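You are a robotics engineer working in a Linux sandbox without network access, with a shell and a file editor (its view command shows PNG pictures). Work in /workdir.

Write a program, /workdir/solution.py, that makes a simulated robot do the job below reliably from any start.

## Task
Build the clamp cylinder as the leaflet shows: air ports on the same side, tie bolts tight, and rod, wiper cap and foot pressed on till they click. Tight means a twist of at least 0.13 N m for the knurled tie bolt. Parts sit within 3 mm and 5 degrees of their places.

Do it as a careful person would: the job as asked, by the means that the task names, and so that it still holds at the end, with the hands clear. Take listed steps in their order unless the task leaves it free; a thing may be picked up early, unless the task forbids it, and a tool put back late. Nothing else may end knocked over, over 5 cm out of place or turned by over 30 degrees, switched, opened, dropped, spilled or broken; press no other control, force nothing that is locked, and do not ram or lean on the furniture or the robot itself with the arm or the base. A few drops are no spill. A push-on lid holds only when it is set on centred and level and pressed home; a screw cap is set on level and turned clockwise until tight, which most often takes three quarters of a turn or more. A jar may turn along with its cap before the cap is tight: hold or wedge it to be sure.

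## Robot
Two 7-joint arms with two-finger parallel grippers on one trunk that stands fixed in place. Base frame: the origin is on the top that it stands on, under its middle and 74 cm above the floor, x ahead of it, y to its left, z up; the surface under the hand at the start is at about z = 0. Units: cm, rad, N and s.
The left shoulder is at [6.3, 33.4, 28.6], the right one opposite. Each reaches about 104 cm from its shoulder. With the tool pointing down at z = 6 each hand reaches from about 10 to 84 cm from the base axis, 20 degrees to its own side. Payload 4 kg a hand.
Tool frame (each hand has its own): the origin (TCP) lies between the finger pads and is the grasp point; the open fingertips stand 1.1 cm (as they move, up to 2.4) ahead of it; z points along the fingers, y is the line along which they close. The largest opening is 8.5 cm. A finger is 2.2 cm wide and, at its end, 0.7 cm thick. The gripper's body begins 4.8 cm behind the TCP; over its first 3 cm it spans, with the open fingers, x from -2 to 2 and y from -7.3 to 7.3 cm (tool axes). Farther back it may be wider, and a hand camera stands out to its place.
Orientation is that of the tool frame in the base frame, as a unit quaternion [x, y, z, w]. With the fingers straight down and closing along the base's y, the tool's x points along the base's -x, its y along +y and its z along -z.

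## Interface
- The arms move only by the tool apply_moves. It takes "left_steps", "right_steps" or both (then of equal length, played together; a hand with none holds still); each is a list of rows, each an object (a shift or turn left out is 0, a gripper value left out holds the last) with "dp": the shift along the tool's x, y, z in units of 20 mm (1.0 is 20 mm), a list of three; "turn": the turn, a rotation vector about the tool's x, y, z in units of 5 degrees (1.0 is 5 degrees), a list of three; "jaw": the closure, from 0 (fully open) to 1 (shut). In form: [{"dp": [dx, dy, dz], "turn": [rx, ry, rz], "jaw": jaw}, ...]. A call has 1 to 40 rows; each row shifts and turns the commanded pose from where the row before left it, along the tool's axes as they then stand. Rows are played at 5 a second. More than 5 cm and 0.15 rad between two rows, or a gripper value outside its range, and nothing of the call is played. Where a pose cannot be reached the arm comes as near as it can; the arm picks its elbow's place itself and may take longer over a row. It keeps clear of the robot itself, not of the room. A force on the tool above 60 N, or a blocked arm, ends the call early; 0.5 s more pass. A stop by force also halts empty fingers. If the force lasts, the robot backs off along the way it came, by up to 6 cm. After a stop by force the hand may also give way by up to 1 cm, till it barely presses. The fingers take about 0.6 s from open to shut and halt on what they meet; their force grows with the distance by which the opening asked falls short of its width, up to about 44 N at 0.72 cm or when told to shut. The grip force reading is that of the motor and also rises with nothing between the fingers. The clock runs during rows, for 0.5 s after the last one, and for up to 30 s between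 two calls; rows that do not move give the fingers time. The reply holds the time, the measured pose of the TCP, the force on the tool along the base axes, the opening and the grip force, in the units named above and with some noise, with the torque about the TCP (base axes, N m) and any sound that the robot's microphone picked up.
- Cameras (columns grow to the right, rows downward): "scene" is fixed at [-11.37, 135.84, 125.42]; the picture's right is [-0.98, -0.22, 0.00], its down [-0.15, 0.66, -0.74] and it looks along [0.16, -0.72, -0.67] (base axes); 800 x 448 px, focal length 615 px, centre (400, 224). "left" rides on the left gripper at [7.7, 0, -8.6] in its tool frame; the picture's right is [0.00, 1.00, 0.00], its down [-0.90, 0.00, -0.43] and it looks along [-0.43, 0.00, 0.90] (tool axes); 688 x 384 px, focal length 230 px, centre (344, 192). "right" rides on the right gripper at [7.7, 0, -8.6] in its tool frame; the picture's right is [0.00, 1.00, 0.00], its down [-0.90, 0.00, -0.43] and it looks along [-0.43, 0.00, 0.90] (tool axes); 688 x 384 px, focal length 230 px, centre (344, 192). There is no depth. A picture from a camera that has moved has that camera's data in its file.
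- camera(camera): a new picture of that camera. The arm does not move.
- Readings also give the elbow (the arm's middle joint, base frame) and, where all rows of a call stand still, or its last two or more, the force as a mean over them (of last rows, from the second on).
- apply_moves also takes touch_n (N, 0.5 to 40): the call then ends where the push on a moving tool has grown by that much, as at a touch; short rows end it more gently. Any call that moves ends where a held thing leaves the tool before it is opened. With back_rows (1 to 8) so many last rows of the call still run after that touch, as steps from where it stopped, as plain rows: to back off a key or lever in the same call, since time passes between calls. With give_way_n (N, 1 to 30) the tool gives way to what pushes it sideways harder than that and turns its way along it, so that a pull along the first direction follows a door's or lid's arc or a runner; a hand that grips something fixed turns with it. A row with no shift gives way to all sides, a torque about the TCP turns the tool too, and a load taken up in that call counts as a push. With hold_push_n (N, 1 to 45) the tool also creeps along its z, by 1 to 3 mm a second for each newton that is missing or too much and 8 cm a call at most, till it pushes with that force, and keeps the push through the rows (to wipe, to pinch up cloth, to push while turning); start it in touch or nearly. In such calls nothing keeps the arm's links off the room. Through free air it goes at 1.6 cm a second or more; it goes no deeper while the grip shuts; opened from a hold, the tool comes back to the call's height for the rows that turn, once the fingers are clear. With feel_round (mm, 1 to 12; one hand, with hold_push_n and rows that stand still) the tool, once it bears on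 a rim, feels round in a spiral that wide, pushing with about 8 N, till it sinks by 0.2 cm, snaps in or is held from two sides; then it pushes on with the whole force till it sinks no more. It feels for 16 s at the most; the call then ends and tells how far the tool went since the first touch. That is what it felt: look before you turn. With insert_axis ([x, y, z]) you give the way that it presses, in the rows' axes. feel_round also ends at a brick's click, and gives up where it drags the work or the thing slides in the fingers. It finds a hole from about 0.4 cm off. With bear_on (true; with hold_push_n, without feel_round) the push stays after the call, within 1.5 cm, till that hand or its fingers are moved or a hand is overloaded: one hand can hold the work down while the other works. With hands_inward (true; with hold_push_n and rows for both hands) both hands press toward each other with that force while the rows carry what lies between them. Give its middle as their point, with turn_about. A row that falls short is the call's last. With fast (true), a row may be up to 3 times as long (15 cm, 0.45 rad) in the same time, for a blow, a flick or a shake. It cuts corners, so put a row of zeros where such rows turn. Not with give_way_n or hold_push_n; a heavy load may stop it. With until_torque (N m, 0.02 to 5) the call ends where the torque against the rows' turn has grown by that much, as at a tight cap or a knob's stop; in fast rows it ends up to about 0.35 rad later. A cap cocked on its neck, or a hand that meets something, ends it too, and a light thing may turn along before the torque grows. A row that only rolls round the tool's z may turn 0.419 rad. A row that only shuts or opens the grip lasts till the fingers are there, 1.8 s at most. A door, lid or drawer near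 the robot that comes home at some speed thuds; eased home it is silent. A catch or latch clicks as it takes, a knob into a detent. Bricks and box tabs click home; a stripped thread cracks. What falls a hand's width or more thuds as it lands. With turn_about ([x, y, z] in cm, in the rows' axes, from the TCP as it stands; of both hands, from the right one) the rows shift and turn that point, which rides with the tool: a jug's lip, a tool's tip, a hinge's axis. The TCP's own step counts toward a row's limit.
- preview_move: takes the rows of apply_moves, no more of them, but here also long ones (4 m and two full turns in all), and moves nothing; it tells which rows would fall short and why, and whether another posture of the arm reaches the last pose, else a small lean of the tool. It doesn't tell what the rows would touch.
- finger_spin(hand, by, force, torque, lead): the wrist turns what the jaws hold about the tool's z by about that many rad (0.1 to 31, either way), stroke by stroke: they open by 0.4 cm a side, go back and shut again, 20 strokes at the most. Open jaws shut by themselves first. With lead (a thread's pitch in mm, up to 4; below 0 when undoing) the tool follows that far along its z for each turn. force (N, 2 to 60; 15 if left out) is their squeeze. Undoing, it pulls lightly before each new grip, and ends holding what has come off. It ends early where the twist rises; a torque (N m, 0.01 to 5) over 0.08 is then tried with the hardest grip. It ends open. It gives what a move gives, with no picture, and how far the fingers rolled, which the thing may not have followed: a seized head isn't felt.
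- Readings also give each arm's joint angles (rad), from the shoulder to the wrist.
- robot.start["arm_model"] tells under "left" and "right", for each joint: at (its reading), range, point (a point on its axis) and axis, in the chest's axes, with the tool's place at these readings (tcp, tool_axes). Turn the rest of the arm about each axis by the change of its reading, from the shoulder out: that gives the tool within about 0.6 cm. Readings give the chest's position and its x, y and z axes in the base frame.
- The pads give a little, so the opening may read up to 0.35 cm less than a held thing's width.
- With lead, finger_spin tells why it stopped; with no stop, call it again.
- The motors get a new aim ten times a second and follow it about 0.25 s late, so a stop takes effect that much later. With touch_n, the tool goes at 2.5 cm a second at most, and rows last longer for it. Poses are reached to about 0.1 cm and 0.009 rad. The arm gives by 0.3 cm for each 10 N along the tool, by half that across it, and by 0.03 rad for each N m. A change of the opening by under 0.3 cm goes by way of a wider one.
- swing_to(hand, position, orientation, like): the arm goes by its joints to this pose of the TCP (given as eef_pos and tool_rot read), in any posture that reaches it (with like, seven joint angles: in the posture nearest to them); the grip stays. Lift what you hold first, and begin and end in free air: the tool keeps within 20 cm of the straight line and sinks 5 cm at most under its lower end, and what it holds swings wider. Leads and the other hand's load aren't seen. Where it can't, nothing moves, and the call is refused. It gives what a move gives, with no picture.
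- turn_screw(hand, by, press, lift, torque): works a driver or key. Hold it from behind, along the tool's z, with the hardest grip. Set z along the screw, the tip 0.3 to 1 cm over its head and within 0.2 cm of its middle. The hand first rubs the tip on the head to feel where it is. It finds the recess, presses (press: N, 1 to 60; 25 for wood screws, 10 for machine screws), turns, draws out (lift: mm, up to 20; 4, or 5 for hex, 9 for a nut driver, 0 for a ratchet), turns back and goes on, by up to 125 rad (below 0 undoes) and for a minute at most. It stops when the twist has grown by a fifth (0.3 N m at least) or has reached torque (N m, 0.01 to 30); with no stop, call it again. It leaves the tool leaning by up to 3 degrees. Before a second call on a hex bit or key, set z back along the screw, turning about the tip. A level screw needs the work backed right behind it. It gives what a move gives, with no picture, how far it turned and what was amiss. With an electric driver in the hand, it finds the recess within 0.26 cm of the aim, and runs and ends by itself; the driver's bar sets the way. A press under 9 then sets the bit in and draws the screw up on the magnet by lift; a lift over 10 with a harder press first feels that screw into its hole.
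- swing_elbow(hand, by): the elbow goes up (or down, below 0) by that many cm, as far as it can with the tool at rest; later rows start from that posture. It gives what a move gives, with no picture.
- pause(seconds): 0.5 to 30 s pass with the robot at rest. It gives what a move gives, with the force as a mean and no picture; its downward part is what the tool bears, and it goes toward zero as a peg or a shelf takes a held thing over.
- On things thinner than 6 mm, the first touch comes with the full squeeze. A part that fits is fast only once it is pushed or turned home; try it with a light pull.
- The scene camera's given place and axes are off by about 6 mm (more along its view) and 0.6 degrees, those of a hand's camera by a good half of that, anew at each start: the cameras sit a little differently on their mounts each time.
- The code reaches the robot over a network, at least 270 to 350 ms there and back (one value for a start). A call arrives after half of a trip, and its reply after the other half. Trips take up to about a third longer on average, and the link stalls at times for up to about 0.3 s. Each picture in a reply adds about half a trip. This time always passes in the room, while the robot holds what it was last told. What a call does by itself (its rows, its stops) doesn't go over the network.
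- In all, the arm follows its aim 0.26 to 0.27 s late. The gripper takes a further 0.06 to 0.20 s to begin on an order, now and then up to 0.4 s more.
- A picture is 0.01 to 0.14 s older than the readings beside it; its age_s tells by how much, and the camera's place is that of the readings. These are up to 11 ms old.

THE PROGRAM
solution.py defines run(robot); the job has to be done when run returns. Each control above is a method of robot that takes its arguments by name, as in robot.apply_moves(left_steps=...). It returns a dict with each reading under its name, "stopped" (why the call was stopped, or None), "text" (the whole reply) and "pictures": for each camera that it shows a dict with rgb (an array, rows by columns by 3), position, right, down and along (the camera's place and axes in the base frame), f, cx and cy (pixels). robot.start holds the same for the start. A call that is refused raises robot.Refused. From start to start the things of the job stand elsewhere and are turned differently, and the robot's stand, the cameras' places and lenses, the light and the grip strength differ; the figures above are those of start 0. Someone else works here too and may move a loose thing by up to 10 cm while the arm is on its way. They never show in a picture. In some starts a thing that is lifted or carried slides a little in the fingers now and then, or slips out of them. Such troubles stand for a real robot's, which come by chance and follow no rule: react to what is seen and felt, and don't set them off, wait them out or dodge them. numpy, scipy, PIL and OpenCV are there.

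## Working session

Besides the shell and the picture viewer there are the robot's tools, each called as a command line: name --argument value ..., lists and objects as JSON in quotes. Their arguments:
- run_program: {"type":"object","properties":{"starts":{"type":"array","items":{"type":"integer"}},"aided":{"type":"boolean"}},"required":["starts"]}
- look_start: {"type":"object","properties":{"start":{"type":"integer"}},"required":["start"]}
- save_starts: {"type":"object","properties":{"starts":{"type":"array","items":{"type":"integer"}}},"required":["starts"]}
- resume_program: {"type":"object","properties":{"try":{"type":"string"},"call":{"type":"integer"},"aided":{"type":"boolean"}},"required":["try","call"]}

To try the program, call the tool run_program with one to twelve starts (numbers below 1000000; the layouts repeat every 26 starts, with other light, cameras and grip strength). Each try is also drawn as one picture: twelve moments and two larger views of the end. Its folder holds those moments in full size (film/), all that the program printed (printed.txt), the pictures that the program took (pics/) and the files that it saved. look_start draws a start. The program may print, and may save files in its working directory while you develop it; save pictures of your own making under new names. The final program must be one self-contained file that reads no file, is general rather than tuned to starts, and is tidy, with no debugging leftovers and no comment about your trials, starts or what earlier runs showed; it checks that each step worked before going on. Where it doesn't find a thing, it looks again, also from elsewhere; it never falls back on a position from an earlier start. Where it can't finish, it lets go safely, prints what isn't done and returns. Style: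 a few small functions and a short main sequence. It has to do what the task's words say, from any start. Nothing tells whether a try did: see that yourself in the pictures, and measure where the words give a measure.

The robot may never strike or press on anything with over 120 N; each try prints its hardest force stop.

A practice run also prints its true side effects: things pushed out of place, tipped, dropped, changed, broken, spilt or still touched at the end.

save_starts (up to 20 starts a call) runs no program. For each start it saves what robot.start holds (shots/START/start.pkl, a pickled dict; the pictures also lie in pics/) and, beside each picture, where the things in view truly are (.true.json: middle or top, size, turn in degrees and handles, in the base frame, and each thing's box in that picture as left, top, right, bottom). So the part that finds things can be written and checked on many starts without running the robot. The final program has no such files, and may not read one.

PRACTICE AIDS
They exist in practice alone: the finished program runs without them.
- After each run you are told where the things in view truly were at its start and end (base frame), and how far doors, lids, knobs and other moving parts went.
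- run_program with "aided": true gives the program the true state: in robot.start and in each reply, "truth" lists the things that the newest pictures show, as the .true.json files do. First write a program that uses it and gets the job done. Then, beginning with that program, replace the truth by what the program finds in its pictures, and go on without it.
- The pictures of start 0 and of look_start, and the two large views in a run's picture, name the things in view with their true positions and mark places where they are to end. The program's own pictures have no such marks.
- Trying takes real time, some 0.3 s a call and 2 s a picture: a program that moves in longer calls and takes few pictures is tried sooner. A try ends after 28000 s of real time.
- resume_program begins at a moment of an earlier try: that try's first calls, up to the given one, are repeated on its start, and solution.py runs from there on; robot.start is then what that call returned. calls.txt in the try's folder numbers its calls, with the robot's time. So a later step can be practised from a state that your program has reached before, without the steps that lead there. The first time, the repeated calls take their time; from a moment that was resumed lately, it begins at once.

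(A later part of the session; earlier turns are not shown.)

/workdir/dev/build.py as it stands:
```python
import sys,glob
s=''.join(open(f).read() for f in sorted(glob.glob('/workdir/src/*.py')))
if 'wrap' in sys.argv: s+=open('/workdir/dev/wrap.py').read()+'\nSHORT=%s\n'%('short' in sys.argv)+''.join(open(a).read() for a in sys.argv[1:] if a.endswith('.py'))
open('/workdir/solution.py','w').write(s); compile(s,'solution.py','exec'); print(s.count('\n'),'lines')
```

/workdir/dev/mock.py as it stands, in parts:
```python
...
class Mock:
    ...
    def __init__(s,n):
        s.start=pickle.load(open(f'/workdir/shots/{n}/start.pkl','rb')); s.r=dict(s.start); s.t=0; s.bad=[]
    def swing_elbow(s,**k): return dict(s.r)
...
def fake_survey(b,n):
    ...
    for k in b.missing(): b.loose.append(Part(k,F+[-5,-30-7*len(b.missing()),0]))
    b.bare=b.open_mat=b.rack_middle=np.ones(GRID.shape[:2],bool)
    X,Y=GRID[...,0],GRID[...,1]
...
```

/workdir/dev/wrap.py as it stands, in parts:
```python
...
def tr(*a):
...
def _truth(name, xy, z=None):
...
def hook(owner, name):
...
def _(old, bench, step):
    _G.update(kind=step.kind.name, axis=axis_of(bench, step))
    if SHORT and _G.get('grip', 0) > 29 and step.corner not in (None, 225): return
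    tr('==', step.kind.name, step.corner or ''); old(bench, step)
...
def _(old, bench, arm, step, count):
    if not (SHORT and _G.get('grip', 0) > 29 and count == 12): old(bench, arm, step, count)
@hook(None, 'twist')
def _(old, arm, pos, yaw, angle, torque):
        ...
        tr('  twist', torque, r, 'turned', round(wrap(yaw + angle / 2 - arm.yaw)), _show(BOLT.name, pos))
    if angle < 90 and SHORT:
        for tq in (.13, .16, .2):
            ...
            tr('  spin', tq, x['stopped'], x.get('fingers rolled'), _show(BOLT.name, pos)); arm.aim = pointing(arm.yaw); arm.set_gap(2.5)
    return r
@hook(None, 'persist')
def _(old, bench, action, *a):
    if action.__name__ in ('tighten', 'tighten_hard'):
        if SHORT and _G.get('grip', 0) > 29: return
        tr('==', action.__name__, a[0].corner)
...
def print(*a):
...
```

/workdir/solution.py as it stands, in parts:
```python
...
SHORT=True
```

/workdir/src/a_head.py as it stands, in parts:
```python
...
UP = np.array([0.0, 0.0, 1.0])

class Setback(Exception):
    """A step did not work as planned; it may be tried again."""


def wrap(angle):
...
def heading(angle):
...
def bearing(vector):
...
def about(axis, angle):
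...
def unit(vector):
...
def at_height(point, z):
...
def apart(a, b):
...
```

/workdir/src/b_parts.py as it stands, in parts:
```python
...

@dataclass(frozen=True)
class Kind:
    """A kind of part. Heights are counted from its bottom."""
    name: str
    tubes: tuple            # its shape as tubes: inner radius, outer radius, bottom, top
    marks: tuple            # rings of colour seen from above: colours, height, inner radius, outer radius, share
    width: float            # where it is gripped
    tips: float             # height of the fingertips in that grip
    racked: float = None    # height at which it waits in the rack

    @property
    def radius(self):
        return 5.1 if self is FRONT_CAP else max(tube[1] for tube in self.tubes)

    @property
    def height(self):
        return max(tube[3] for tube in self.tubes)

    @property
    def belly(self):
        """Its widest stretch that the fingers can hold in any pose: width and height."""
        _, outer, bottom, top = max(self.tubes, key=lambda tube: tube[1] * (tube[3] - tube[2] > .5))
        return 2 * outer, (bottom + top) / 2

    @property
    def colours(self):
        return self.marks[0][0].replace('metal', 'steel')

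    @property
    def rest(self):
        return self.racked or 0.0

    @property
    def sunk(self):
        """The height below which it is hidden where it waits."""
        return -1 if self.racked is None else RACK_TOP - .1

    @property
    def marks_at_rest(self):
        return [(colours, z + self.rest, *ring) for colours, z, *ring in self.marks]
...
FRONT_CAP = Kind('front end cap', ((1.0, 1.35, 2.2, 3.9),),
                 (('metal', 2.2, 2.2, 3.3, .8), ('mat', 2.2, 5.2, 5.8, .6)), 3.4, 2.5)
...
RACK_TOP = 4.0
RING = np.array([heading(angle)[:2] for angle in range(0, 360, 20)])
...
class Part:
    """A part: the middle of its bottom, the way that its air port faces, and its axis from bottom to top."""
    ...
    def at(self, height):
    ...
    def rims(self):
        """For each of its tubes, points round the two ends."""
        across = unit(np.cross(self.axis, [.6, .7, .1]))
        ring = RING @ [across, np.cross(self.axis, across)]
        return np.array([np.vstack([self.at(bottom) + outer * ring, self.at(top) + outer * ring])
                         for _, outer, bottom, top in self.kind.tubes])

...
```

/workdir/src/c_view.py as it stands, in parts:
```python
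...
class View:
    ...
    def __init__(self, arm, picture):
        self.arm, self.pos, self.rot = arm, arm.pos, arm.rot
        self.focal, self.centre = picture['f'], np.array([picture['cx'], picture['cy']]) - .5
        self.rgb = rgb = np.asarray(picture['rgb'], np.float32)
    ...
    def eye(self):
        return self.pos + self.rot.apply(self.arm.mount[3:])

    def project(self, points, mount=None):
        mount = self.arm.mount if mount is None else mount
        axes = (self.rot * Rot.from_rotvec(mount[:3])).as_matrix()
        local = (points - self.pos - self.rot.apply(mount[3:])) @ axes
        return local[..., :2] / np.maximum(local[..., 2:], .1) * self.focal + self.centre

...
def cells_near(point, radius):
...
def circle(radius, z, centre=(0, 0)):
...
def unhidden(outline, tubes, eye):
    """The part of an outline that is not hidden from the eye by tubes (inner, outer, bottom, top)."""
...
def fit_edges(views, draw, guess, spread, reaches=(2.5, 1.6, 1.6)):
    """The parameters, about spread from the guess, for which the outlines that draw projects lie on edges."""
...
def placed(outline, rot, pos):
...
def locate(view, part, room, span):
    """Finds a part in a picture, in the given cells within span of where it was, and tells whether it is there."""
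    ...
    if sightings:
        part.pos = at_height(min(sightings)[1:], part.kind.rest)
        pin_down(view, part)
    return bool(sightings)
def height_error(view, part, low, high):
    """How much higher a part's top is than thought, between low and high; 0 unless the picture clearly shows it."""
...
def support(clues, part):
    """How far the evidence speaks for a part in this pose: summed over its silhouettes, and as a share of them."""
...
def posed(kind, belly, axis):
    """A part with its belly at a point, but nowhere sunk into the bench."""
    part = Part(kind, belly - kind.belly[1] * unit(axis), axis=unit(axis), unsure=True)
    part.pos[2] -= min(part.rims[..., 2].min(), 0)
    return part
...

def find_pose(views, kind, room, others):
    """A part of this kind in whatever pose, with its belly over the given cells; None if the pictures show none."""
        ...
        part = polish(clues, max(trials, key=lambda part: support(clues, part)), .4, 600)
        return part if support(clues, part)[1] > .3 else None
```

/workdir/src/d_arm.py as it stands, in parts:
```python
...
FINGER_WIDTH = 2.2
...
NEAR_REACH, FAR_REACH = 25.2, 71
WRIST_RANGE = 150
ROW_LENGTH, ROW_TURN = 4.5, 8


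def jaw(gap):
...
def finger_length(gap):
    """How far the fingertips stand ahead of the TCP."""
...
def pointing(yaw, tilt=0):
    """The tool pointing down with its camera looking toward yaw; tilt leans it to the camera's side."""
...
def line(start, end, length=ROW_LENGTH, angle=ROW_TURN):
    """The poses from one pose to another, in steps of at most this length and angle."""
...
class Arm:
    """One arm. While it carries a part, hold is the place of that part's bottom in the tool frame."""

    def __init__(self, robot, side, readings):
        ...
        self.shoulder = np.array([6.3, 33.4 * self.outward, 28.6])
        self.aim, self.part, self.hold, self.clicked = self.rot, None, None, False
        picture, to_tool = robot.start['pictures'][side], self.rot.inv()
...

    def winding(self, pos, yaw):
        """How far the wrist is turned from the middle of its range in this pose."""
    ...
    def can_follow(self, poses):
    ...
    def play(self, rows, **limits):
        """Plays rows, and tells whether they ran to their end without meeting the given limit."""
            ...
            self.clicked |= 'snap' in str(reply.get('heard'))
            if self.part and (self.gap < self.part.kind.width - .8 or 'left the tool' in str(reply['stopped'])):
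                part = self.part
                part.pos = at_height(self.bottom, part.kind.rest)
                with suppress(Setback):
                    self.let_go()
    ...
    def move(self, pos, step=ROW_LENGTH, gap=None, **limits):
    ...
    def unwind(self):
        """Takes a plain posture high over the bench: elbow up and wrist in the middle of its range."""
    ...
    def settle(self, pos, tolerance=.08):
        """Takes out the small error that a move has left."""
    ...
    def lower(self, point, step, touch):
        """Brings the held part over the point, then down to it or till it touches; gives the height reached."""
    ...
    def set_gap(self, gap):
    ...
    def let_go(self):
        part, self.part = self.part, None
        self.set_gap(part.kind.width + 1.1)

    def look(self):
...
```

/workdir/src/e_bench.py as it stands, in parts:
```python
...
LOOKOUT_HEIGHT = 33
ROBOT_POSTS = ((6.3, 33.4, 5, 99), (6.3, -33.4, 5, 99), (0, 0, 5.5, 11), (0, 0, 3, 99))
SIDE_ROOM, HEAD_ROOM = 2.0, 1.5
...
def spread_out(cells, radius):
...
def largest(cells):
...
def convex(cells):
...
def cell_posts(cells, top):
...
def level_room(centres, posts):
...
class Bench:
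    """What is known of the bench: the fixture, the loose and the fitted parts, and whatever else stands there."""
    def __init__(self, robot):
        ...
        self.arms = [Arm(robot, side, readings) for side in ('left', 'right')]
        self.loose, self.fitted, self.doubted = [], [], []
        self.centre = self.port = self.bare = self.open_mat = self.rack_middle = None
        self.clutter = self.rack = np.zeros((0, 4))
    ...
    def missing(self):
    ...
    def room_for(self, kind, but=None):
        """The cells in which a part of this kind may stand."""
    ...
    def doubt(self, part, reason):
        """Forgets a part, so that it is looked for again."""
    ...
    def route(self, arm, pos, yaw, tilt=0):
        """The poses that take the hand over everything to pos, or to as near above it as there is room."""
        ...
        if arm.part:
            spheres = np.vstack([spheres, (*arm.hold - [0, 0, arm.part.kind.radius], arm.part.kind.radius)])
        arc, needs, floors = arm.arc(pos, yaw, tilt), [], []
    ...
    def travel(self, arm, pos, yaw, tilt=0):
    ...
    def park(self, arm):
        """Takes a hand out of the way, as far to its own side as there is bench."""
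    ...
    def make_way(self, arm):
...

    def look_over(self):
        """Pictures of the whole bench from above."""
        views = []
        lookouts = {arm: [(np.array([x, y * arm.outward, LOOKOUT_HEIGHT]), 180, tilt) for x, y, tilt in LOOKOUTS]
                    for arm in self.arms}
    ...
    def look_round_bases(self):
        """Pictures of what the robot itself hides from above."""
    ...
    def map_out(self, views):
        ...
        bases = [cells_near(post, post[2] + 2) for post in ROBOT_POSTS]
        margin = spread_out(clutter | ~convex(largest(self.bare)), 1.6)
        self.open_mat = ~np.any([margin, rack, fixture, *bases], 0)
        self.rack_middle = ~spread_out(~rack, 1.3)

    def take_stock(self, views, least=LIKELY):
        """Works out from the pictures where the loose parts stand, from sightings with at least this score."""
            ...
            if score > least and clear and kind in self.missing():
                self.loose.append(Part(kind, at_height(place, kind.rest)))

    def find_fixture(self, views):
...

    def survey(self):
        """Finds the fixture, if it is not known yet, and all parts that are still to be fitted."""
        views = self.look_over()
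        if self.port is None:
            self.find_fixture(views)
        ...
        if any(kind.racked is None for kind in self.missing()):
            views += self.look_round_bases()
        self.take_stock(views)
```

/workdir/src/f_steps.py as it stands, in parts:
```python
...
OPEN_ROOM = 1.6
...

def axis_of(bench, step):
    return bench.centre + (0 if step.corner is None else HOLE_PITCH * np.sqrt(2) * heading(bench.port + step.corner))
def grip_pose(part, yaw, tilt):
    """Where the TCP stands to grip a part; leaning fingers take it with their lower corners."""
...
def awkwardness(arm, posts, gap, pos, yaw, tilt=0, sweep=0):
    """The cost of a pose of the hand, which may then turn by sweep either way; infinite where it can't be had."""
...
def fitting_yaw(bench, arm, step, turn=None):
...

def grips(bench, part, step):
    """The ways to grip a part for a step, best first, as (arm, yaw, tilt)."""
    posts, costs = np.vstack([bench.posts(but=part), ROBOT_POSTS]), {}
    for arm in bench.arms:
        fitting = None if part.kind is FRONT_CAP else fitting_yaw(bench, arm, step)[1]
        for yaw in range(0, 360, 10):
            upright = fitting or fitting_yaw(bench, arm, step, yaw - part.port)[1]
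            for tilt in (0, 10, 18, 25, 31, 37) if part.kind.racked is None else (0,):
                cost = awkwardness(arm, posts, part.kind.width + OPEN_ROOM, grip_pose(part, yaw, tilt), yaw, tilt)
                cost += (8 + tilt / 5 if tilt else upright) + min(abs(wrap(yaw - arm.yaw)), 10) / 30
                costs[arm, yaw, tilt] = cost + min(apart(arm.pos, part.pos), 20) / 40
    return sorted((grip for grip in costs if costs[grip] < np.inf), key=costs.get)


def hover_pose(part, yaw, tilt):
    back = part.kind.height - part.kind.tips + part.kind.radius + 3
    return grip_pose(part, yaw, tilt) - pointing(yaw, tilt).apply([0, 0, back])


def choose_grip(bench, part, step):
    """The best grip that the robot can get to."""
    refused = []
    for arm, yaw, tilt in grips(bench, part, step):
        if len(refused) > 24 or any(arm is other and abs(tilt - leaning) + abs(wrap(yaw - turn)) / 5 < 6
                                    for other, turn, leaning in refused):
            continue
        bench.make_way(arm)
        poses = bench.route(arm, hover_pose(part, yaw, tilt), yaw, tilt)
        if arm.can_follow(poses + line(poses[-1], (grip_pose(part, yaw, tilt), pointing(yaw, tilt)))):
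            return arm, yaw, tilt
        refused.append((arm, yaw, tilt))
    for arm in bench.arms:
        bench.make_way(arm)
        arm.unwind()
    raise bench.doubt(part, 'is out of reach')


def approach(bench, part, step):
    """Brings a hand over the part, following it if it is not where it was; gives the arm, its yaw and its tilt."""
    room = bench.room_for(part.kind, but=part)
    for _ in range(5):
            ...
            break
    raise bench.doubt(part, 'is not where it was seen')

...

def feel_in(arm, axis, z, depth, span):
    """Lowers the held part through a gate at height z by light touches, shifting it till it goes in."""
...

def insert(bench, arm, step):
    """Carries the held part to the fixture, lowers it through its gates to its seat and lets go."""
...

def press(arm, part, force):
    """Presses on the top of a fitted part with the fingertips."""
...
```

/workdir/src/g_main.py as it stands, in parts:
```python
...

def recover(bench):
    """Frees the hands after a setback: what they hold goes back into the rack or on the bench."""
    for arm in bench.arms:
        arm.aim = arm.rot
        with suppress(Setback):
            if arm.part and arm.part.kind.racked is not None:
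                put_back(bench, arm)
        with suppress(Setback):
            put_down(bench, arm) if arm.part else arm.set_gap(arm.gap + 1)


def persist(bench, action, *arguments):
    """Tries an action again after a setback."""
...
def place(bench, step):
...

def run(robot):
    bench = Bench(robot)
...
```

View /workdir/tmp/a.png

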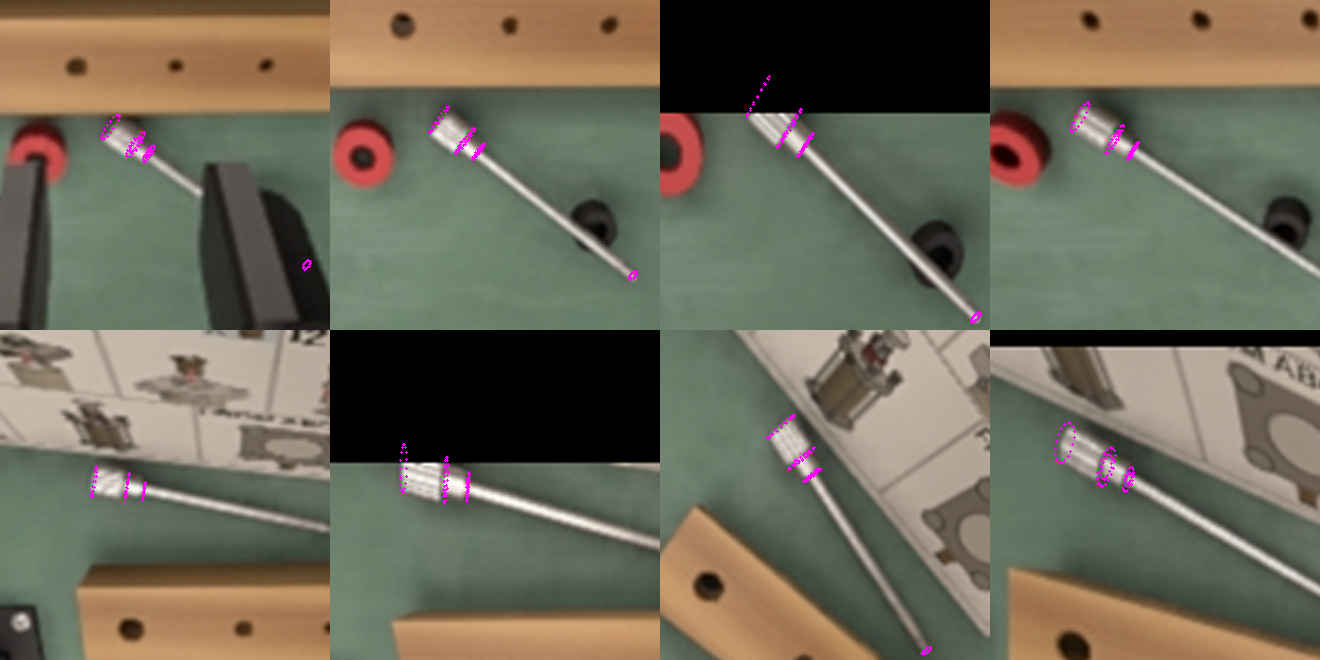

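```bash
cd /workdir && python3 - <<'E'
p='src/c_view.py'; s=open(p).read()
s=s.replace('''        self.arm, self.pos, self.rot = arm, arm.pos, arm.rot
''','''        self.arm, self.pos, self.axes = arm, arm.pos, arm.rot.as_matrix()
''')
s=s.replace("return self.pos + self.rot.apply(self.arm.mount[3:])","return self.pos + self.axes @ self.arm.mount[3:]")
s=s.replace('''        axes = (self.rot * Rot.from_rotvec(mount[:3])).as_matrix()
        local = (points - self.pos - self.rot.apply(mount[3:])) @ axes
''','''        local = (points - self.pos - self.axes @ mount[3:]) @ (self.axes @ cv2.Rodrigues(mount[:3])[0])
''')
s=s.replace('''def find_pose(''','''def contour(kind, eye):
    """The rims and flanks of a part that can be seen from the eye, in the part's own frame."""
    edges = [circle(outer, z) for _, outer, *ends in kind.tubes for z in ends]
    for _, outer, bottom, top in kind.tubes:
        spread = np.degrees(np.arccos(min(outer / np.hypot(*eye[:2]), 1)))
        heights = np.arange(bottom + .15, top, .25)[:, None, None] + [[0], [.01]]
        edges += [outer * heading(bearing(eye) + side) + heights * UP for side in (-spread, spread)]
    return unhidden(np.vstack(edges), [(0, outer - .02, bottom, top) for _, outer, bottom, top in kind.tubes], eye)


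def sharpen(views, part):
    """Moves a part in any pose a little, to where the pictures show its edges."""
    kind, rot = part.kind, Rot.align_vectors(part.axis, UP)[0]
    outlines = [contour(kind, rot.inv().apply(view.eye - part.pos)) - kind.belly[1] * UP for view in views]

    def draw(x):
        return [view.project(placed(outline, rot * Rot.from_rotvec([*x[3:], 0]), x[:3])) for view, outline in zip(views, outlines)]

    x = fit_edges(views, draw, np.r_[part.at(kind.belly[1]), 0, 0], np.array([.4, .4, .6, .12, .12]), (2.5, 2, 1.6, 1.6))
    return posed(kind, x[:3], (rot * Rot.from_rotvec([*x[3:], 0])).apply(UP))


def find_pose(''')
s=s.replace("return part if support(clues, part)[1] > .3 else None","return sharpen(views, part) if support(clues, part)[1] > .3 else None")
open(p,'w').write(s)
p='src/b_parts.py'; s=open(p).read()
s=s.replace('''        across = unit(np.cross(self.axis, [.6, .7, .1]))
        ring = RING @ [across, np.cross(self.axis, across)]
''','''        ring = RING @ np.linalg.svd([self.axis])[2][1:]
''')
open(p,'w').write(s)
E
grep -n "view\.rot\|\.rot\b" src/c_view.py; python3 -c "import scipy; print(scipy.__version__)"; python3 tmp/fp.py
```

```text
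27:        self.arm, self.pos, self.axes = arm, arm.pos, arm.rot.as_matrix()
1.16.1
8.2 [ 27.11 -18.08   2.25] 96.6 53.2 (1739.8846817016602, 0.5991338435611777) [([43.7, -9.1, 0.6], 87, [-0.9, 2.2]), ([27.0, -18.2, 1.9], 98, [-0.2, 4.0])]
14.4 [43.74 -8.97  0.93] 87.5 76.1 (2197.7316284179688, 0.7977247290083371) [([43.7, -9.1, 0.6], 87, [-0.9, 2.2]), ([27.0, -18.2, 1.9], 98, [-0.2, 4.0])]
none
```

```bash
cd /workdir && python3 - <<'E'
def edit(p,*pairs):
    s=open(p).read()
    for a,b in pairs:
        assert s.count(a)==1,(p,s.count(a),a)
        s=s.replace(a,b)
    open(p,'w').write(s)
def between(p,a,b):
    s=open(p).read(); i=s.index(a); return s[i:s.index(b,i)]
edit('src/a_head.py',("field\n","field\nfrom itertools import product\n"),
('''class Setback(Exception):
''','''class Failure(Exception):
    """The job can't be finished."""


class Setback(Failure):
'''))
edit('src/d_arm.py',
('''    """One arm. While it carries a part, hold is the place of that part's bottom in the tool frame."""''',
 '''    """One arm. Of a part that it carries, hold is the bottom in the tool frame; at the tilt slant it is upright.""" '''.rstrip()),
("self.aim, self.part, self.hold, self.clicked = self.rot, None, None, False","self.aim, self.clicked = self.rot, False\n        self.part = self.hold = self.slant = self.width = None"),
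('''    def winding(''','''    def load(self, pos, rot):
        """The held part as it lies with the hand in this pose."""
        return Part(self.part.kind, pos + rot.apply(self.hold), axis=rot.apply(pointing(0, self.slant).inv().apply(UP)))

    def winding('''),
('''            if self.part and (self.gap < self.part.kind.width - .8 or 'left the tool' in str(reply['stopped'])):
                part = self.part
                part.pos = at_height(self.bottom, part.kind.rest)
''','''            if self.part and (self.gap < self.width - .8 or 'left the tool' in str(reply['stopped'])):
                part = self.part
                part.pos, part.axis, part.unsure = at_height(self.bottom, part.kind.rest), UP, True
'''),
('''        part, self.part = self.part, None
        self.set_gap(part.kind.width + 1.1)
''','''        self.part = None
        self.set_gap(self.width + 1.1)
'''),
("WRIST_RANGE = 150\n","WRIST_RANGE = 150\nTILTS = (-62, 37)\n"))
edit('src/b_parts.py',('''    @property
    def posts(self):''','''    @property
    def spheres(self):
        """A few spheres that hold it: x, y, z, radius."""
        radius = self.kind.radius
        return np.array([(*self.at(z), radius) for z in np.linspace(radius, max(self.kind.height - radius, radius), 3)])

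    @property
    def posts(self):'''))
edit('src/e_bench.py',
("            spheres = np.vstack([spheres, (*arm.hold - [0, 0, arm.part.kind.radius], arm.part.kind.radius)])","            spheres = np.vstack([spheres, arm.load(0, Rot.identity()).spheres])"),
("self.loose, self.fitted, self.doubted = [], [], []","self.loose, self.fitted, self.doubted, self.holes = [], [], [], []"),
("self.centre = self.port = self.bare = self.open_mat = self.rack_middle = None","self.centre = self.port = self.bare = self.inside = self.open_mat = self.rack_middle = None"),
('''        margin = spread_out(clutter | ~convex(largest(self.bare)), 1.6)
        self.open_mat = ~np.any([margin, rack, fixture, *bases], 0)
''','''        self.inside = convex(largest(self.bare)) & ~clutter
        self.open_mat = ~np.any([spread_out(~self.inside, 1.6), rack, fixture, *bases], 0)
'''),
('''                self.loose.append(Part(kind, at_height(place, kind.rest)))
''','''                unsure = any(part.kind is kind for part in self.doubted)
                self.loose.append(Part(kind, at_height(place, kind.rest), unsure=unsure))
'''),
('''        """Finds the fixture, if it is not known yet, and all parts that are still to be fitted."""
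        views = self.look_over()
''','''        """Finds the fixture, if it is not known yet, and the parts that stand ready; gives the pictures."""
        views = self.look_over(shift)
'''),
("def survey(self):","def survey(self, shift=0):"),
('''            views += self.look_round_bases()
        self.take_stock(views)
''','''            views += self.look_round_bases()
        self.take_stock(views)
        return views
'''),
("def look_over(self):","def look_over(self, shift):"),
("np.array([x, y * arm.outward, LOOKOUT_HEIGHT]), 180, tilt)","np.array([x, y * arm.outward + shift, LOOKOUT_HEIGHT]), 180, tilt)"),
)
f='src/f_steps.py'
edit(f,
("def axis_of(",'''@dataclass
class Pose:
    """A way for a hand to get at something: it hovers, and from there goes straight to its goal."""
    arm: Arm
    yaw: float
    tilt: float
    goal: np.ndarray = field(compare=False)
    hover: np.ndarray = field(compare=False)
    cost: float = field(compare=False)

    def resembles(self, other):
        turn = abs(self.tilt - other.tilt) + abs(wrap(self.yaw - other.yaw)) / 5
        return self.arm is other.arm and turn < 6 and apart(self.goal, other.goal) < 6


def best_possible(bench, poses):
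    """The cheapest of these poses that the robot can get to, with the other hand out of its way."""
    refused = []
    for pose in sorted(poses, key=lambda pose: pose.cost):
        if pose.cost < np.inf and len(refused) < 25 and not any(map(pose.resembles, refused)):
            bench.make_way(pose.arm)
            way = bench.route(pose.arm, pose.hover, pose.yaw, pose.tilt)
            if pose.arm.can_follow(way + line(way[-1], (pose.goal, way[-1][1]))):
                return pose
            refused.append(pose)
    for arm in {pose.arm: None for pose in refused}:
        bench.make_way(arm)
        arm.unwind()
    raise Setback('a place is out of reach')


def go_to(bench, poses):
    """Brings a hand to hover for the best of these poses, and gives that pose."""
    pose = best_possible(bench, poses)
    bench.travel(pose.arm, pose.hover, pose.yaw, pose.tilt)
    return pose


def axis_of('''),
(between(f,"def grips(","def feel_in("),'''def grips(bench, part, step):
    """The ways to grip a standing part for a step."""
    kind, posts = part.kind, np.vstack([bench.posts(but=part), ROBOT_POSTS])
    for arm in bench.arms:
        fitting = None if kind is FRONT_CAP else fitting_yaw(bench, arm, step)[1]
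        for yaw in range(0, 360, 10):
            upright = fitting or fitting_yaw(bench, arm, step, yaw - part.port)[1]
            for tilt in (0, 10, 18, 25, 31, 37) if kind.racked is None else (0,):
                goal = grip_pose(part, yaw, tilt)
                hover = goal - pointing(yaw, tilt).apply([0, 0, kind.height - kind.tips + kind.radius + 3])
                cost = awkwardness(arm, posts, kind.width + OPEN_ROOM, goal, yaw, tilt) + (8 + tilt / 5 if tilt else upright)
                effort = min(abs(wrap(yaw - arm.yaw)), 10) / 30 + min(apart(arm.pos, part.pos), 20) / 40
                yield Pose(arm, yaw, tilt, goal, hover, cost + effort)


def approach(bench, part, step):
    """Brings a hand over a standing part, following it if it is not where it was; gives the hand's pose."""
    room, part.unsure = bench.room_for(part.kind, but=part), True
    for _ in range(5):
        pose, expected = go_to(bench, grips(bench, part, step)), part.pos
        if not locate(pose.arm.look(), part, room, 2.5):
            bench.travel(pose.arm, at_height(part.pos, part.top + 24), pose.yaw, pose.tilt)
            if not locate(pose.arm.look(), part, room, 14):
                break
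        elif apart(part.pos, expected) < 1.2 and (
                part.kind is not FRONT_CAP or pose in sorted(grips(bench, part, step), key=lambda pose: pose.cost)[:6]):
            return pose
    raise Setback(f'the {part.kind.name} is not where it was seen')


def lean_of(part, yaw):
    """The tilt at which a tool with this yaw points down the part's axis."""
    return np.degrees(np.arctan2(-part.axis @ heading(yaw), part.axis[2]))


def close_on(arm, part, goal, width):
    """Takes the hand from where it hovers to its goal, and shuts it on a part of this width."""
    hover = arm.pos
    if arm.move(goal + .15 * UP, .5, gap=width + OPEN_ROOM, touch_n=6):
        arm.settle(goal)
        arm.set_gap(0)
    if abs(arm.gap - width) > .45:
        arm.set_gap(width + OPEN_ROOM)
        arm.move(hover)
        raise Setback(f'the {part.kind.name} was missed by the fingers')
    arm.part, arm.width, arm.slant = part, width, arm.tilt - lean_of(part, arm.yaw)
    arm.hold = arm.rot.inv().apply(part.pos - arm.pos) * [1, 0, 1]
    part.port -= arm.yaw


def pick_up(bench, part, step):
    """Grips a standing part and lifts it; gives the arm that holds it."""
    pose = approach(bench, part, step)
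    arm, hover = pose.arm, pose.arm.pos
    close_on(arm, part, grip_pose(part, pose.yaw, pose.tilt), part.kind.width)
    if part.kind.racked is not None:
        bench.holes.append(Part(part.kind, part.pos))
    arm.move(hover if pose.tilt else arm.pos + 6 * UP, 2)
    return arm


def release(arm):
    """Lets go of the held part where it is, and draws the hand back."""
    part, load = arm.part, arm.load(arm.pos, arm.rot)
    part.pos, part.axis, part.port = load.pos, load.axis, part.port + arm.yaw
    arm.let_go()
    arm.move(arm.pos - arm.aim.apply([0, 0, 6]))


def put_down(bench, arm, lean=0):
    """Sets the held part down on a free spot of the bench, upright or leaning by so much."""
    part, tilt, poses = arm.part, np.clip(arm.slant + lean, *TILTS), []
    posts = np.vstack([bench.posts(but=part), ROBOT_POSTS])
    covered = np.vstack([posts, cell_posts(~bench.bare, 0)])
    load = arm.load(0, pointing(0, tilt))
    height = -min(load.pos[2], load.rims[..., 2].min())
    for radius, azimuth, turn in product(range(29, 48, 3), range(-70, 71, 5), range(-80, 81, 40)):
        goal, yaw = at_height(arm.shoulder + radius * heading(azimuth), height), azimuth + 180 + turn
        room = level_room(goal + about('z', yaw).apply(load.spheres[:, :3]), covered).min() - part.kind.radius
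        cost = sum(awkwardness(arm, posts, arm.width + 1.1, goal, yaw, t) for t in {tilt, np.clip(lean, *TILTS)})
        poses.append(Pose(arm, yaw, tilt, goal, goal + 2 * UP, cost + max(7 - room, 0) ** 2 + apart(goal, part.pos) / 30))
    arm.lower(go_to(bench, poses).goal + arm.aim.apply(arm.hold) - .6 * UP, .25, 4)
    release(arm)


def put_back(bench, arm):
    """Sticks the held part into a free hole of the rack that one of its kind came from."""
    part, poses = arm.part, []
    posts = np.vstack([bench.posts(but=part), ROBOT_POSTS])
    for hole, yaw in product(bench.holes, range(0, 360, 15)):
        if hole.kind is part.kind and all(other is part or apart(other.pos, hole.pos) > 1.5 for other in bench.loose):
            goal = hole.pos - pointing(yaw, arm.slant).apply(arm.hold)
            cost = awkwardness(arm, posts, arm.width + 1.1, goal, yaw, arm.slant)
            poses.append(Pose(arm, yaw, arm.slant, goal, goal + (RACK_TOP + HEAD_ROOM - part.kind.rest) * UP, cost))
    hole = go_to(bench, poses).goal + arm.aim.apply(arm.hold)
    arm.lower(feel_in(arm, hole, RACK_TOP, .6, .5) - .3 * UP, .3, 5)
    release(arm)


# ---------------------------------------------------------------- parts that have fallen

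def look_round(bench, point, distance):
    """Pictures of a point from three sides."""
    views, posts = [], np.vstack([bench.posts(), ROBOT_POSTS])
    for _ in range(3):
        poses = []
        for arm, yaw, tilt, side in product(bench.arms, range(0, 360, 30), (0, 25), (-.5, .5)):
            ray = pointing(yaw, tilt).apply(unit([-.2, side, 1]))
            pos = point - distance * ray - pointing(yaw, tilt).apply(arm.mount[3:])
            cost = awkwardness(arm, posts, arm.gap, pos, yaw, tilt) + max(28 - apart(pos, arm.shoulder), 0)
            cost += max(abs(pos[1]) + 14 - bench.edges[np.sign(pos[1]) or 1], 0) * 5 + min(apart(arm.pos, pos), 30) / 10
            cost += abs(wrap(yaw - arm.yaw)) / 90 + sum(np.exp(8 * unit(point - view.eye) @ ray - 5) for view in views)
            poses.append(Pose(arm, yaw, tilt, pos, pos, cost))
        views.append(go_to(bench, poses).arm.look())
    return views


def stands(part):
    """Whether a part stands as it does when it waits for its turn."""
    kind = part.kind
    sway = np.linalg.norm(part.axis - UP) * max(kind.radius, kind.height / 2)
    return sway < .5 and abs(part.at(kind.belly[1])[2] - kind.rest - kind.belly[1]) < .5


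def inspect(bench, part):
    """Finds out where and how a part lies, from afar and then from near; tells whether it stands."""
    kind, views, point = part.kind, [], at_height(part.pos, part.kind.height / 3)
    others = [other for other in bench.loose + bench.fitted if not other.unsure]
    for distance, span in ((42, 25), (25, 4)):
        views += look_round(bench, point, distance)
        found = find_pose(views, kind, spread_out(bench.inside, 1) & cells_near(part.at(kind.belly[1]), span), others)
        if not found:
            raise bench.doubt(part, 'is not to be seen')
        part.pos, part.axis, point = found.pos, found.axis, found.at(kind.height / 2)
    return stands(part)


def next_lean(kind, slant):
    """The least lean at which a part held at this slant can be let go; None if there is none."""
    if kind.height > 12 and abs(slant) < -TILTS[0]:
        return 0
    leans = [0] + [60, -60] * (kind.height < 6) + [90, -90]
    return next((lean for lean in leans if TILTS[0] <= slant + lean <= TILTS[1]), None)


def rescue_grips(bench, part):
    """The ways to grip a fallen part by its belly."""
    kind, posts = part.kind, np.vstack([bench.posts(but=part), ROBOT_POSTS])
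    (width, station), ground = kind.belly, part.rims[..., 2].min()
    tip = finger_length(width)
    for arm, yaw, tilt in product(bench.arms, bearing(part.axis) + np.arange(0, 360, 15), range(-60, 36, 5)):
        rot, slant = pointing(yaw, tilt), tilt - lean_of(part, yaw)
        lean = next_lean(kind, slant)
        if lean is not None and abs(part.axis @ heading(yaw + 90)) < .06:
            goal = part.at(station) - rot.apply([0, 0, tip - .9])
            corner = goal + rot.apply([np.sign(tilt) * FINGER_WIDTH / 2, 0, tip])
            goal = goal + max(ground + .15 - corner[2], 0) * UP
            cost = awkwardness(arm, posts, width + OPEN_ROOM, goal, yaw, tilt) + (tilt ** 2 + slant ** 2) / 2000
            yield Pose(arm, yaw, tilt, goal, goal - rot.apply([0, 0, width / 2 + 4]), cost + abs(lean) / 5)


def stand_up(bench, part):
    """Looks at a part that may have fallen, and turns it over till it stands as it should."""
    kind = part.kind
    for _ in range(5):
        if inspect(bench, part):
            part.pos, part.axis = at_height(part.at(kind.belly[1]), kind.rest), UP
            return
        pose = go_to(bench, rescue_grips(bench, part))
        arm = pose.arm
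        close_on(arm, part, pose.goal, kind.belly[0])
        arm.move(arm.pos + 5 * (part.axis if part.axis[2] > .7 else UP), 1)
        lean = next_lean(kind, pose.tilt - lean_of(part, pose.yaw))
        put_down(bench, arm, lean) if lean or kind.racked is None else put_back(bench, arm)
    raise Setback(f'the {kind.name} could not be stood up')


def search(bench, kind):
    """Looks over the whole bench, from ever other places, till a part of this kind is known."""
    for shift in (0, 5, -5, None):
        parts = [part for part in bench.loose if part.kind is kind]
        if parts:
            return min(parts, key=lambda part: (not part.unsure, apart(part.pos, bench.centre)))
        if shift is not None:
            views = bench.survey(shift)
            if kind in bench.missing() and kind is not FRONT_CAP:
                found = find_pose(views, kind, spread_out(bench.inside, 1), bench.loose + bench.fitted)
                bench.loose += [found] if found else []
    raise Failure(f'the {kind.name} was not found')


# ---------------------------------------------------------------- fitting parts

def take(bench, step):
    """Takes up a part for a step in an upright grip; gives the arm that holds it."""
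    part = search(bench, step.kind)
    if part.unsure and part.kind is not FRONT_CAP:
        stand_up(bench, part)
    for _ in range(3):
        arm = pick_up(bench, part, step)
        if abs(arm.tilt) < 3:
            return arm
        put_down(bench, arm)
        part.pos, part.axis = at_height(part.pos, 0), UP
    raise Setback(f'no upright grip on the {step.kind.name}')


'''))
E
```

```text
(no output)
```

```bash
cd /workdir && cat > dev/ed.py <<'E'
def edit(p,*pairs):
    s=open(p).read()
    for a,b in pairs:
        assert s.count(a)==1,(p,s.count(a),a)
        s=s.replace(a,b)
    open(p,'w').write(s)
def between(p,a,b):
    s=open(p).read(); i=s.index(a); return s[i:s.index(b,i)] if b else s[i:]
E
python3 - <<'E'
exec(open('/workdir/dev/ed.py').read())
f='src/f_steps.py'
edit(f,
("    raise Setback(f'the {part.kind.name} is not where it was seen')","    raise bench.doubt(part, 'is not where it was seen')"),
(between(f,"def search(","# ---------------------------------------------------------------- fitting"),'''def search(bench, kind):
    """The part of this kind to take next; if none is known, looks over the whole bench from ever other places."""
    shifts = [-5, 5, 0]
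    while not (parts := [part for part in bench.loose if part.kind is kind]):
        if not shifts:
            raise Failure(f'the {kind.name} was not found')
        views = bench.survey(shifts.pop())
        if kind in bench.missing() and kind is not FRONT_CAP:
            found = find_pose(views, kind, spread_out(bench.inside, 1), bench.loose + bench.fitted)
            bench.loose += [found] if found else []
    return min(parts, key=lambda part: (not part.unsure, apart(part.pos, bench.centre)))


'''),
("        put_down(bench, arm)\n        part.pos, part.axis = at_height(part.pos, 0), UP\n","        put_down(bench, arm)\n"),
('''            part.pos, part.axis = at_height(part.at(kind.belly[1]), kind.rest), UP
            return
''','''            return
'''),
('''def close_on(arm, part, goal, width):
    """Takes the hand from where it hovers to its goal, and shuts it on a part of this width."""
    hover = arm.pos
    if arm.move(goal + .15 * UP, .5, gap=width + OPEN_ROOM, touch_n=6):
        arm.settle(goal)
''','''def close_on(part, pose, width):
    """Takes the hand from where it hovers to its goal, and shuts it on a part of this width."""
    arm, hover = pose.arm, pose.arm.pos
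    if arm.move(pose.goal + .15 * UP, .5, gap=width + OPEN_ROOM, touch_n=6):
        arm.settle(pose.goal)
'''),
("part, width, arm.tilt - lean_of(part, arm.yaw)","part, width, pose.tilt - lean_of(part, pose.yaw)"),
('''    arm, hover = pose.arm, pose.arm.pos
    close_on(arm, part, grip_pose(part, pose.yaw, pose.tilt), part.kind.width)
''','''    arm, hover, pose.goal = pose.arm, pose.arm.pos, grip_pose(part, pose.yaw, pose.tilt)
    close_on(part, pose, part.kind.width)
'''),
('''        arm = pose.arm
        close_on(arm, part, pose.goal, kind.belly[0])
        arm.move(arm.pos + 5 * (part.axis if part.axis[2] > .7 else UP), 1)
        lean = next_lean(kind, pose.tilt - lean_of(part, pose.yaw))
        put_down(bench, arm, lean) if lean or kind.racked is None else put_back(bench, arm)
''','''        close_on(part, pose, kind.belly[0])
        pose.arm.move(pose.arm.pos + 5 * (part.axis if part.axis[2] > .7 else UP), 1)
        put_away(bench, pose.arm)
'''),
('''def rescue_grips(''','''def put_away(bench, arm):
    """Leaves the held part as nearly upright as the grip allows, if it can be in its hole in the rack."""
    lean = next_lean(arm.part.kind, arm.slant)
    if arm.part.kind.racked is not None and not lean:
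        with suppress(Setback):
            put_back(bench, arm)
        lean = 90 if arm.slant < -12 else -90
    if arm.part:
        put_down(bench, arm, lean)


def rescue_grips('''),
(between(f,"def insert(","def press("),'''def thread_on(arm, axis, step):
    """Lowers the held part through its gates to its seat, or to where the hand has to let it slide."""
    end, aim = step.release or step.seat, axis
    for gate in step.gates:
        aim = feel_in(arm, axis, gate, min(.5, gate - end), .3)
    if arm.lower(at_height(aim, end - (0 if step.release else .3)), .3, 5) > end + .3:
        feel_in(arm, aim, arm.bottom[2], arm.bottom[2] - end - .15, .15)


def insert(bench, arm, step):
    """Carries the held part to the fixture and leaves it in its place. Once in its first gate it may slide there."""
    part, axis = arm.part, axis_of(bench, step)
    yaw = fitting_yaw(bench, arm, step, -part.port)[0]
    bench.travel(arm, at_height(axis, step.gates[0] + HEAD_ROOM) - pointing(yaw).apply(arm.hold), yaw)
    arm.hold[2] -= height_error(arm.look(), Part(part.kind, arm.bottom, part.port + arm.yaw), -1.4, .3)
    try:
        thread_on(arm, axis, step)
    except Setback:
        if arm.part or arm.bottom[2] > step.gates[0] - .3:
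            raise
    if step.corner is not None:
        arm.part = part
        start_thread(bench, arm, step)
    bench.loose.remove(part)
    bench.fitted.append(Part(part.kind, at_height(axis, step.seat), bench.port))
    arm.let_go()


'''))
edit('src/c_view.py',("        part.pos = at_height(min(sightings)[1:], part.kind.rest)\n","        part.pos, part.axis = at_height(min(sightings)[1:], part.kind.rest), UP\n"),
('''    """A part with its belly at a point, but nowhere sunk into the bench."""
    part = Part(kind, belly - kind.belly[1] * unit(axis), axis=unit(axis), unsure=True)
''','''    """A part with its belly at a point, but nowhere sunk into the bench. Of a plain tube the upper end is the top."""
    axis = unit(axis) * (-1 if len(kind.tubes) == 1 and axis[2] < 0 else 1)
    part = Part(kind, belly - kind.belly[1] * axis, axis=axis, unsure=True)
'''))
g='src/g_main.py'
edit(g,(between(g,"def recover(","def persist("),'''def recover(bench):
    """Frees the hands after a setback: what they hold goes back into the rack or on the bench."""
    for arm in bench.arms:
        arm.aim = arm.rot
        with suppress(Setback):
            put_away(bench, arm) if arm.part else arm.set_gap(arm.gap + 1)


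'''),
(between(g,"def run(",None),'''def tighten_bolts(bench):
    """Tightens the tie bolts crosswise, in three rounds."""
    for action in (tighten, tighten, tighten_hard):
        for step in BOLTS[::2] + BOLTS[1::2]:
            persist(bench, action, step)


def run(robot):
    bench, steps = Bench(robot), INSIDE + BOLTS + OUTSIDE
    undone = ['fit the ' + step.kind.name for step in steps]
    undone.insert(len(INSIDE + BOLTS), 'tighten the tie bolts')
    try:
        persist(bench, Bench.survey)
        for step in steps:
            fit(bench, step)
            undone.pop(0)
            if step is BOLTS[-1]:
                tighten_bolts(bench)
                undone.pop(0)
        print('done')
    except Failure as failure:
        print(f'stopped, as {failure}; not done:', ', '.join(undone))
    for arm in bench.arms:
        with suppress(Setback):
            bench.park(arm)
'''))
E
python3 dev/build.py && sed -i 's/b.bare=b.open_mat=/b.inside=b.bare=b.open_mat=/' dev/mock.py && python3 dev/mock.py 0 19 22 2>&1 | tail -12 | cut -c1-250
```

```text
1471 lines
done
0 1041 cpu 18 pist:L(113.5) plat:L/18 rod:L(1.1) buff:L/9 bush:L(6.0) bolt:R(1.5) bolt:R(1.5) boot:R/10 0
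done
19 1072 cpu 15 pist:R(99.9) seal:L(2.8) ring:R(19.9) rod:R(5.0) buff:L/31 barr:L/9 bolt:R(1.5) foot:R/9 0
done
22 1043 cpu 13 pist:R(116.1) plat:L/9 buff:L/31 0
```

```bash
cd /workdir && cat > dev/drop.py <<'E'

# ---- artificial drops
_KEYS = %KEYS%
@hook(None, 'find_pose')
def _(old, views, kind, room, others):
    t = _time.process_time(); p = old(views, kind, room, others); _LOG[-1]['found'] = p and (kind.name, p.pos, p.axis); _LOG[-1]['nviews'] = len(views)
    _LOG[-1]['others'] = [(o.kind.name, o.pos) for o in others]; _LOG[-1]['room'] = np.packbits(room); _LOG[-1]['sought'] = kind.name
    if p:
        c = p.at(kind.height / 2); T = _truth(kind.name, c)
        tr('  pose', kind.name, len(views), c, 'tilt', round(np.degrees(np.arccos(p.axis[2])), 1), 'az', round(bearing(p.axis)), 'TRUE', T and (np.array(T['centre']) - c, T['tilt']), 'cpu', round(_time.process_time() - t))
    else: tr('  pose', kind.name, len(views), None)
    return p
@hook(None, 'go_to')
def _(old, bench, poses):
    import sys
    p = old(bench, poses); who = sys._getframe(2).f_code.co_name
    if who != 'approach': tr('   go', who, p.arm.side, round(p.yaw), round(p.tilt), p.goal, 'cost', round(p.cost, 1))
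    return p
def _state(arm, part):
    arm.look(); T = _truth(part.kind.name, part.pos)
    return T
def _drop(bench, arm, tilt):
    part = arm.part; rng = np.random.default_rng(int(arm.readings['time']))
    if tilt:
        keep = arm.lower; arm.lower = lambda *a: None
        put_down(bench, arm, tilt); del arm.lower
    else:
        arm.part = None
        arm.play([{'jaw': jaw(arm.width + .5), 'dp': [*rng.normal(0, .12, 2).tolist(), 0]}] + [{'dp': [*rng.normal(0, .2, 2).tolist(), 0]}] * 2)
        arm.set_gap(arm.width + 1.1)
    part.pos, part.axis, part.unsure = at_height(arm.bottom, part.kind.rest), UP, True
    bench.travel(arm, at_height(arm.pos, 28), arm.yaw)
    T = _state(arm, part); tr('DROPPED', part.kind.name, 'tilted' if tilt else 'plain', T and (np.round(np.array(T['centre'][:2]) - part.pos[:2], 1), T['foot_top_z'], T['tilt']))
    return T
def _run(robot):
    key = round(robot.start['left_eef_pos'][0] + robot.start['right_eef_pos'][1], 0)
    plan = min(_KEYS.items(), key=lambda kv: np.abs(np.array(kv[0]) - (robot.start['left_eef_pos'] + robot.start['right_eef_pos'])).sum())[1]
    bench = Bench(robot); persist(bench, Bench.survey)
    for name, tilts in plan:
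        kind = globals()[name]; step = next(s for s in INSIDE + BOLTS + OUTSIDE if s.kind is kind); _G['kind'] = kind.name
        tr('==', kind.name)
        try:
            for tilt in tilts:
                arm = persist(bench, take, step); part = arm.part
                T = _drop(bench, arm, tilt)
                if T and T['tilt'] < 3 and abs(T['foot_top_z'][0] - kind.rest) < .2 and tilt is not tilts[-1]:
                    part.pos = at_height(T['centre'], kind.rest); part.unsure = False
                else: break
            for _ in range(2):
                try: stand_up(bench, search(bench, kind)); part.unsure = False; tr('STOOD'); break
                except Setback as s: print(s); recover(bench)
        except Failure as s: print('FAILED', s)
E
cat > dev/mkdrop.py <<'E'
import sys,pickle,subprocess
plans=eval(sys.argv[1]); keys={}
for n,plan in plans.items():
    s=pickle.load(open(f'/workdir/shots/{n}/start.pkl','rb')); keys[tuple(list(s['left_eef_pos'])+list(s['right_eef_pos']))]=plan
open('/workdir/tmp/drop_.py','w').write(open('/workdir/dev/drop.py').read().replace('%KEYS%',repr(keys))); print(list(keys))
subprocess.run('python3 /workdir/dev/build.py wrap /workdir/tmp/drop_.py',shell=True)
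E
python3 - <<'E'
exec(open('/workdir/dev/ed.py').read())
w='dev/wrap.py'
edit(w,(between(w,"    if angle < 90 and SHORT:","    return r\n@hook(None, 'persist')"),""),
("if SHORT and _G.get('grip', 0) > 29 and step.corner","if SHORT and step.corner"),
("if not (SHORT and _G.get('grip', 0) > 29 and count == 12)","if not (SHORT and count == 12)"),
("if SHORT and _G.get('grip', 0) > 29: return","if SHORT: return"))
E
python3 dev/mkdrop.py "{5:[('BOLT',[0,-60]),('BUSH',[0,-60]),('PISTON',[0,-60])],6:[('ROD',[0,-60]),('FOOT',[0,-60]),('BOOT',[0,-62])]}"
```

```text
1634 lines
[(47.54, 26.33, 27.24, 42.76, -16.9, 28.34), (45.85, 2.95, 38.14, 45.79, -38.04, 33.17)]
```

run_program --starts '[5,6]' --aided true

```text
start 5: the program ran to its end; ended at 1068 s after 619 calls; force stops 0; side effects: none; picture: runs/017_start5/film.png
truly, at the start (base frame, cm): yellow buffer middle [19.9, -9.0, 0.5], turned -106.0 degrees; yellow buffer middle [20.6, 0.8, 0.5], turned -40.0 degrees; piston middle [37.0, -3.5, 4.8], turned -90.0 degrees; blue piston seal middle [26.9, 26.2, 0.4], turned 86.0 degrees; black guide ring middle [40.2, 36.1, 0.4], turned -52.0 degrees; piston plate middle [14.0, 20.7, 0.4], turned -133.0 degrees; cylinder barrel middle [38.5, 22.3, 5.0], turned -72.0 degrees; front end cap middle [49.3, 36.0, 2.0], turned -170.0 degrees; bronze bush middle [42.8, 4.0, 1.6], turned 101.0 degrees; dust boot middle [14.7, 5.9, 1.0], turned -113.0 degrees; piston rod middle [37.0, -10.3, 10.2], turned -90.0 degrees; red wiper cap middle [18.8, -25.4, 1.0], turned 159.0 degrees; clamp foot middle [29.5, -18.6, 1.4], turned -51.0 degrees; knurled tie bolt middle [37.0, -15.5, 7.7], turned -90.0 degrees; knurled tie bolt middle [37.0, -20.3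, 7.7], turned -90.0 degrees; knurled tie bolt middle [37.0, -25.1, 7.7], turned -90.0 degrees
truly, at the end (base frame, cm): yellow buffer middle [19.9, -9.0, 0.5], turned -106.0 degrees; yellow buffer middle [20.6, 0.8, 0.5], turned -40.0 degrees; piston middle [37.0, -3.5, 4.8], turned -82.0 degrees; blue piston seal middle [26.9, 26.2, 0.4], turned 86.0 degrees; black guide ring middle [40.2, 36.1, 0.4], turned -52.0 degrees; piston plate middle [14.0, 20.7, 0.4], turned -133.0 degrees; cylinder barrel middle [38.5, 22.3, 5.0], turned -72.0 degrees; front end cap middle [49.3, 36.0, 2.0], turned -170.0 degrees; bronze bush middle [42.4, -5.1, 1.6], turned 103.0 degrees; dust boot middle [14.7, 5.9, 1.0], turned -113.0 degrees; piston rod middle [37.0, -10.3, 10.2], turned -90.0 degrees; red wiper cap middle [18.8, -25.4, 1.0], turned 159.0 degrees; clamp foot middle [29.5, -18.6, 1.4], turned -51.0 degrees; knurled tie bolt middle [37.0, -15.5, 7.7], turned -90.0 degrees; knurled tie bolt middle [52.9, -33.0, 0.6], turned -60.0 degrees; knurled tie bolt middle [37.0, -25.1, 7.7], turned -90.0 degrees
the knurled tie bolt was missed by the fingers
the knurled tie bolt is not to be seen
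stopped in row 10 (right hand): the arm was blocked (upper arm on something outside); the commanded pose is now the measured one
stopped in row 10 (right hand): the arm was blocked (upper arm on something outside); the commanded pose is now the measured one
the bronze bush was missed by the fingers
the bronze bush is not to be seen
FAILED the bronze bush was not found

start 6: the program ran to its end; ended at 939 s after 500 calls; force stops 0; side effects: cy boot is still touched; picture: runs/017_start6/film.png
truly, at the start (base frame, cm): yellow buffer middle [24.4, -17.2, 0.5], turned -12.0 degrees; yellow buffer middle [37.8, 10.6, 0.5], turned 90.0 degrees; piston middle [37.0, -13.5, 4.8], turned -90.0 degrees; blue piston seal middle [18.2, 10.8, 0.4], turned 129.0 degrees; black guide ring middle [14.2, 2.2, 0.4], turned -15.0 degrees; piston plate middle [36.1, 32.5, 0.4], turned 19.0 degrees; cylinder barrel middle [16.9, 31.1, 5.0], turned 31.0 degrees; front end cap middle [34.5, 20.5, 2.0], turned 58.0 degrees; bronze bush middle [28.8, 11.0, 1.6], turned 125.0 degrees; dust boot middle [53.9, -36.6, 1.0], turned 130.0 degrees; piston rod middle [37.0, -20.3, 10.2], turned -90.0 degrees; red wiper cap middle [29.6, -11.0, 1.0], turned 13.0 degrees; clamp foot middle [12.2, -17.4, 1.4], turned -40.0 degrees; knurled tie bolt middle [37.0, -25.5, 7.7], turned -90.0 degrees; knurled tie bolt middle [37.0, -30.3, 7.7], turned -90.0 degrees; knurled tie bolt middle [37.0, -35.1, 7.7], turned -90.0 degrees
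truly, at the end (base frame, cm): yellow buffer middle [21.2, -14.0, 0.5], turned -4.0 degrees; yellow buffer middle [37.8, 10.6, 0.5], turned 90.0 degrees; piston middle [37.0, -13.5, 4.8], turned -90.0 degrees; blue piston seal middle [18.2, 10.8, 0.4], turned 129.0 degrees; black guide ring middle [14.2, 2.2, 0.4], turned -15.0 degrees; piston plate middle [36.1, 32.5, 0.4], turned 19.0 degrees; cylinder barrel middle [16.9, 31.1, 5.0], turned 31.0 degrees; front end cap middle [34.5, 20.5, 2.0], turned 58.0 degrees; bronze bush middle [28.8, 11.0, 1.6], turned 125.0 degrees; dust boot middle [49.2, -47.9, 11.4], turned 166.0 degrees; piston rod middle [37.0, -20.3, 10.2], turned 42.0 degrees; red wiper cap middle [29.6, -11.0, 1.0], turned 13.0 degrees; clamp foot middle [28.0, -51.5, 1.4], turned -73.0 degrees; knurled tie bolt middle [37.0, -25.5, 7.7], turned -90.0 degrees; knurled tie bolt middle [37.0, -30.3, 7.7], turned -90.0 degrees; knurled tie bolt middle [37.0, -35.1, 7.7], turned -90.0 degrees
the piston rod is not to be seen
the piston rod is not to be seen
stopped in row 15 (right hand): the arm was blocked (upper arm on something outside); the commanded pose is now the measured one
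the clamp foot is not to be seen
FAILED stopped in row 16 (right hand): the arm was blocked (upper arm on something outside); the commanded pose is now the measured one
```

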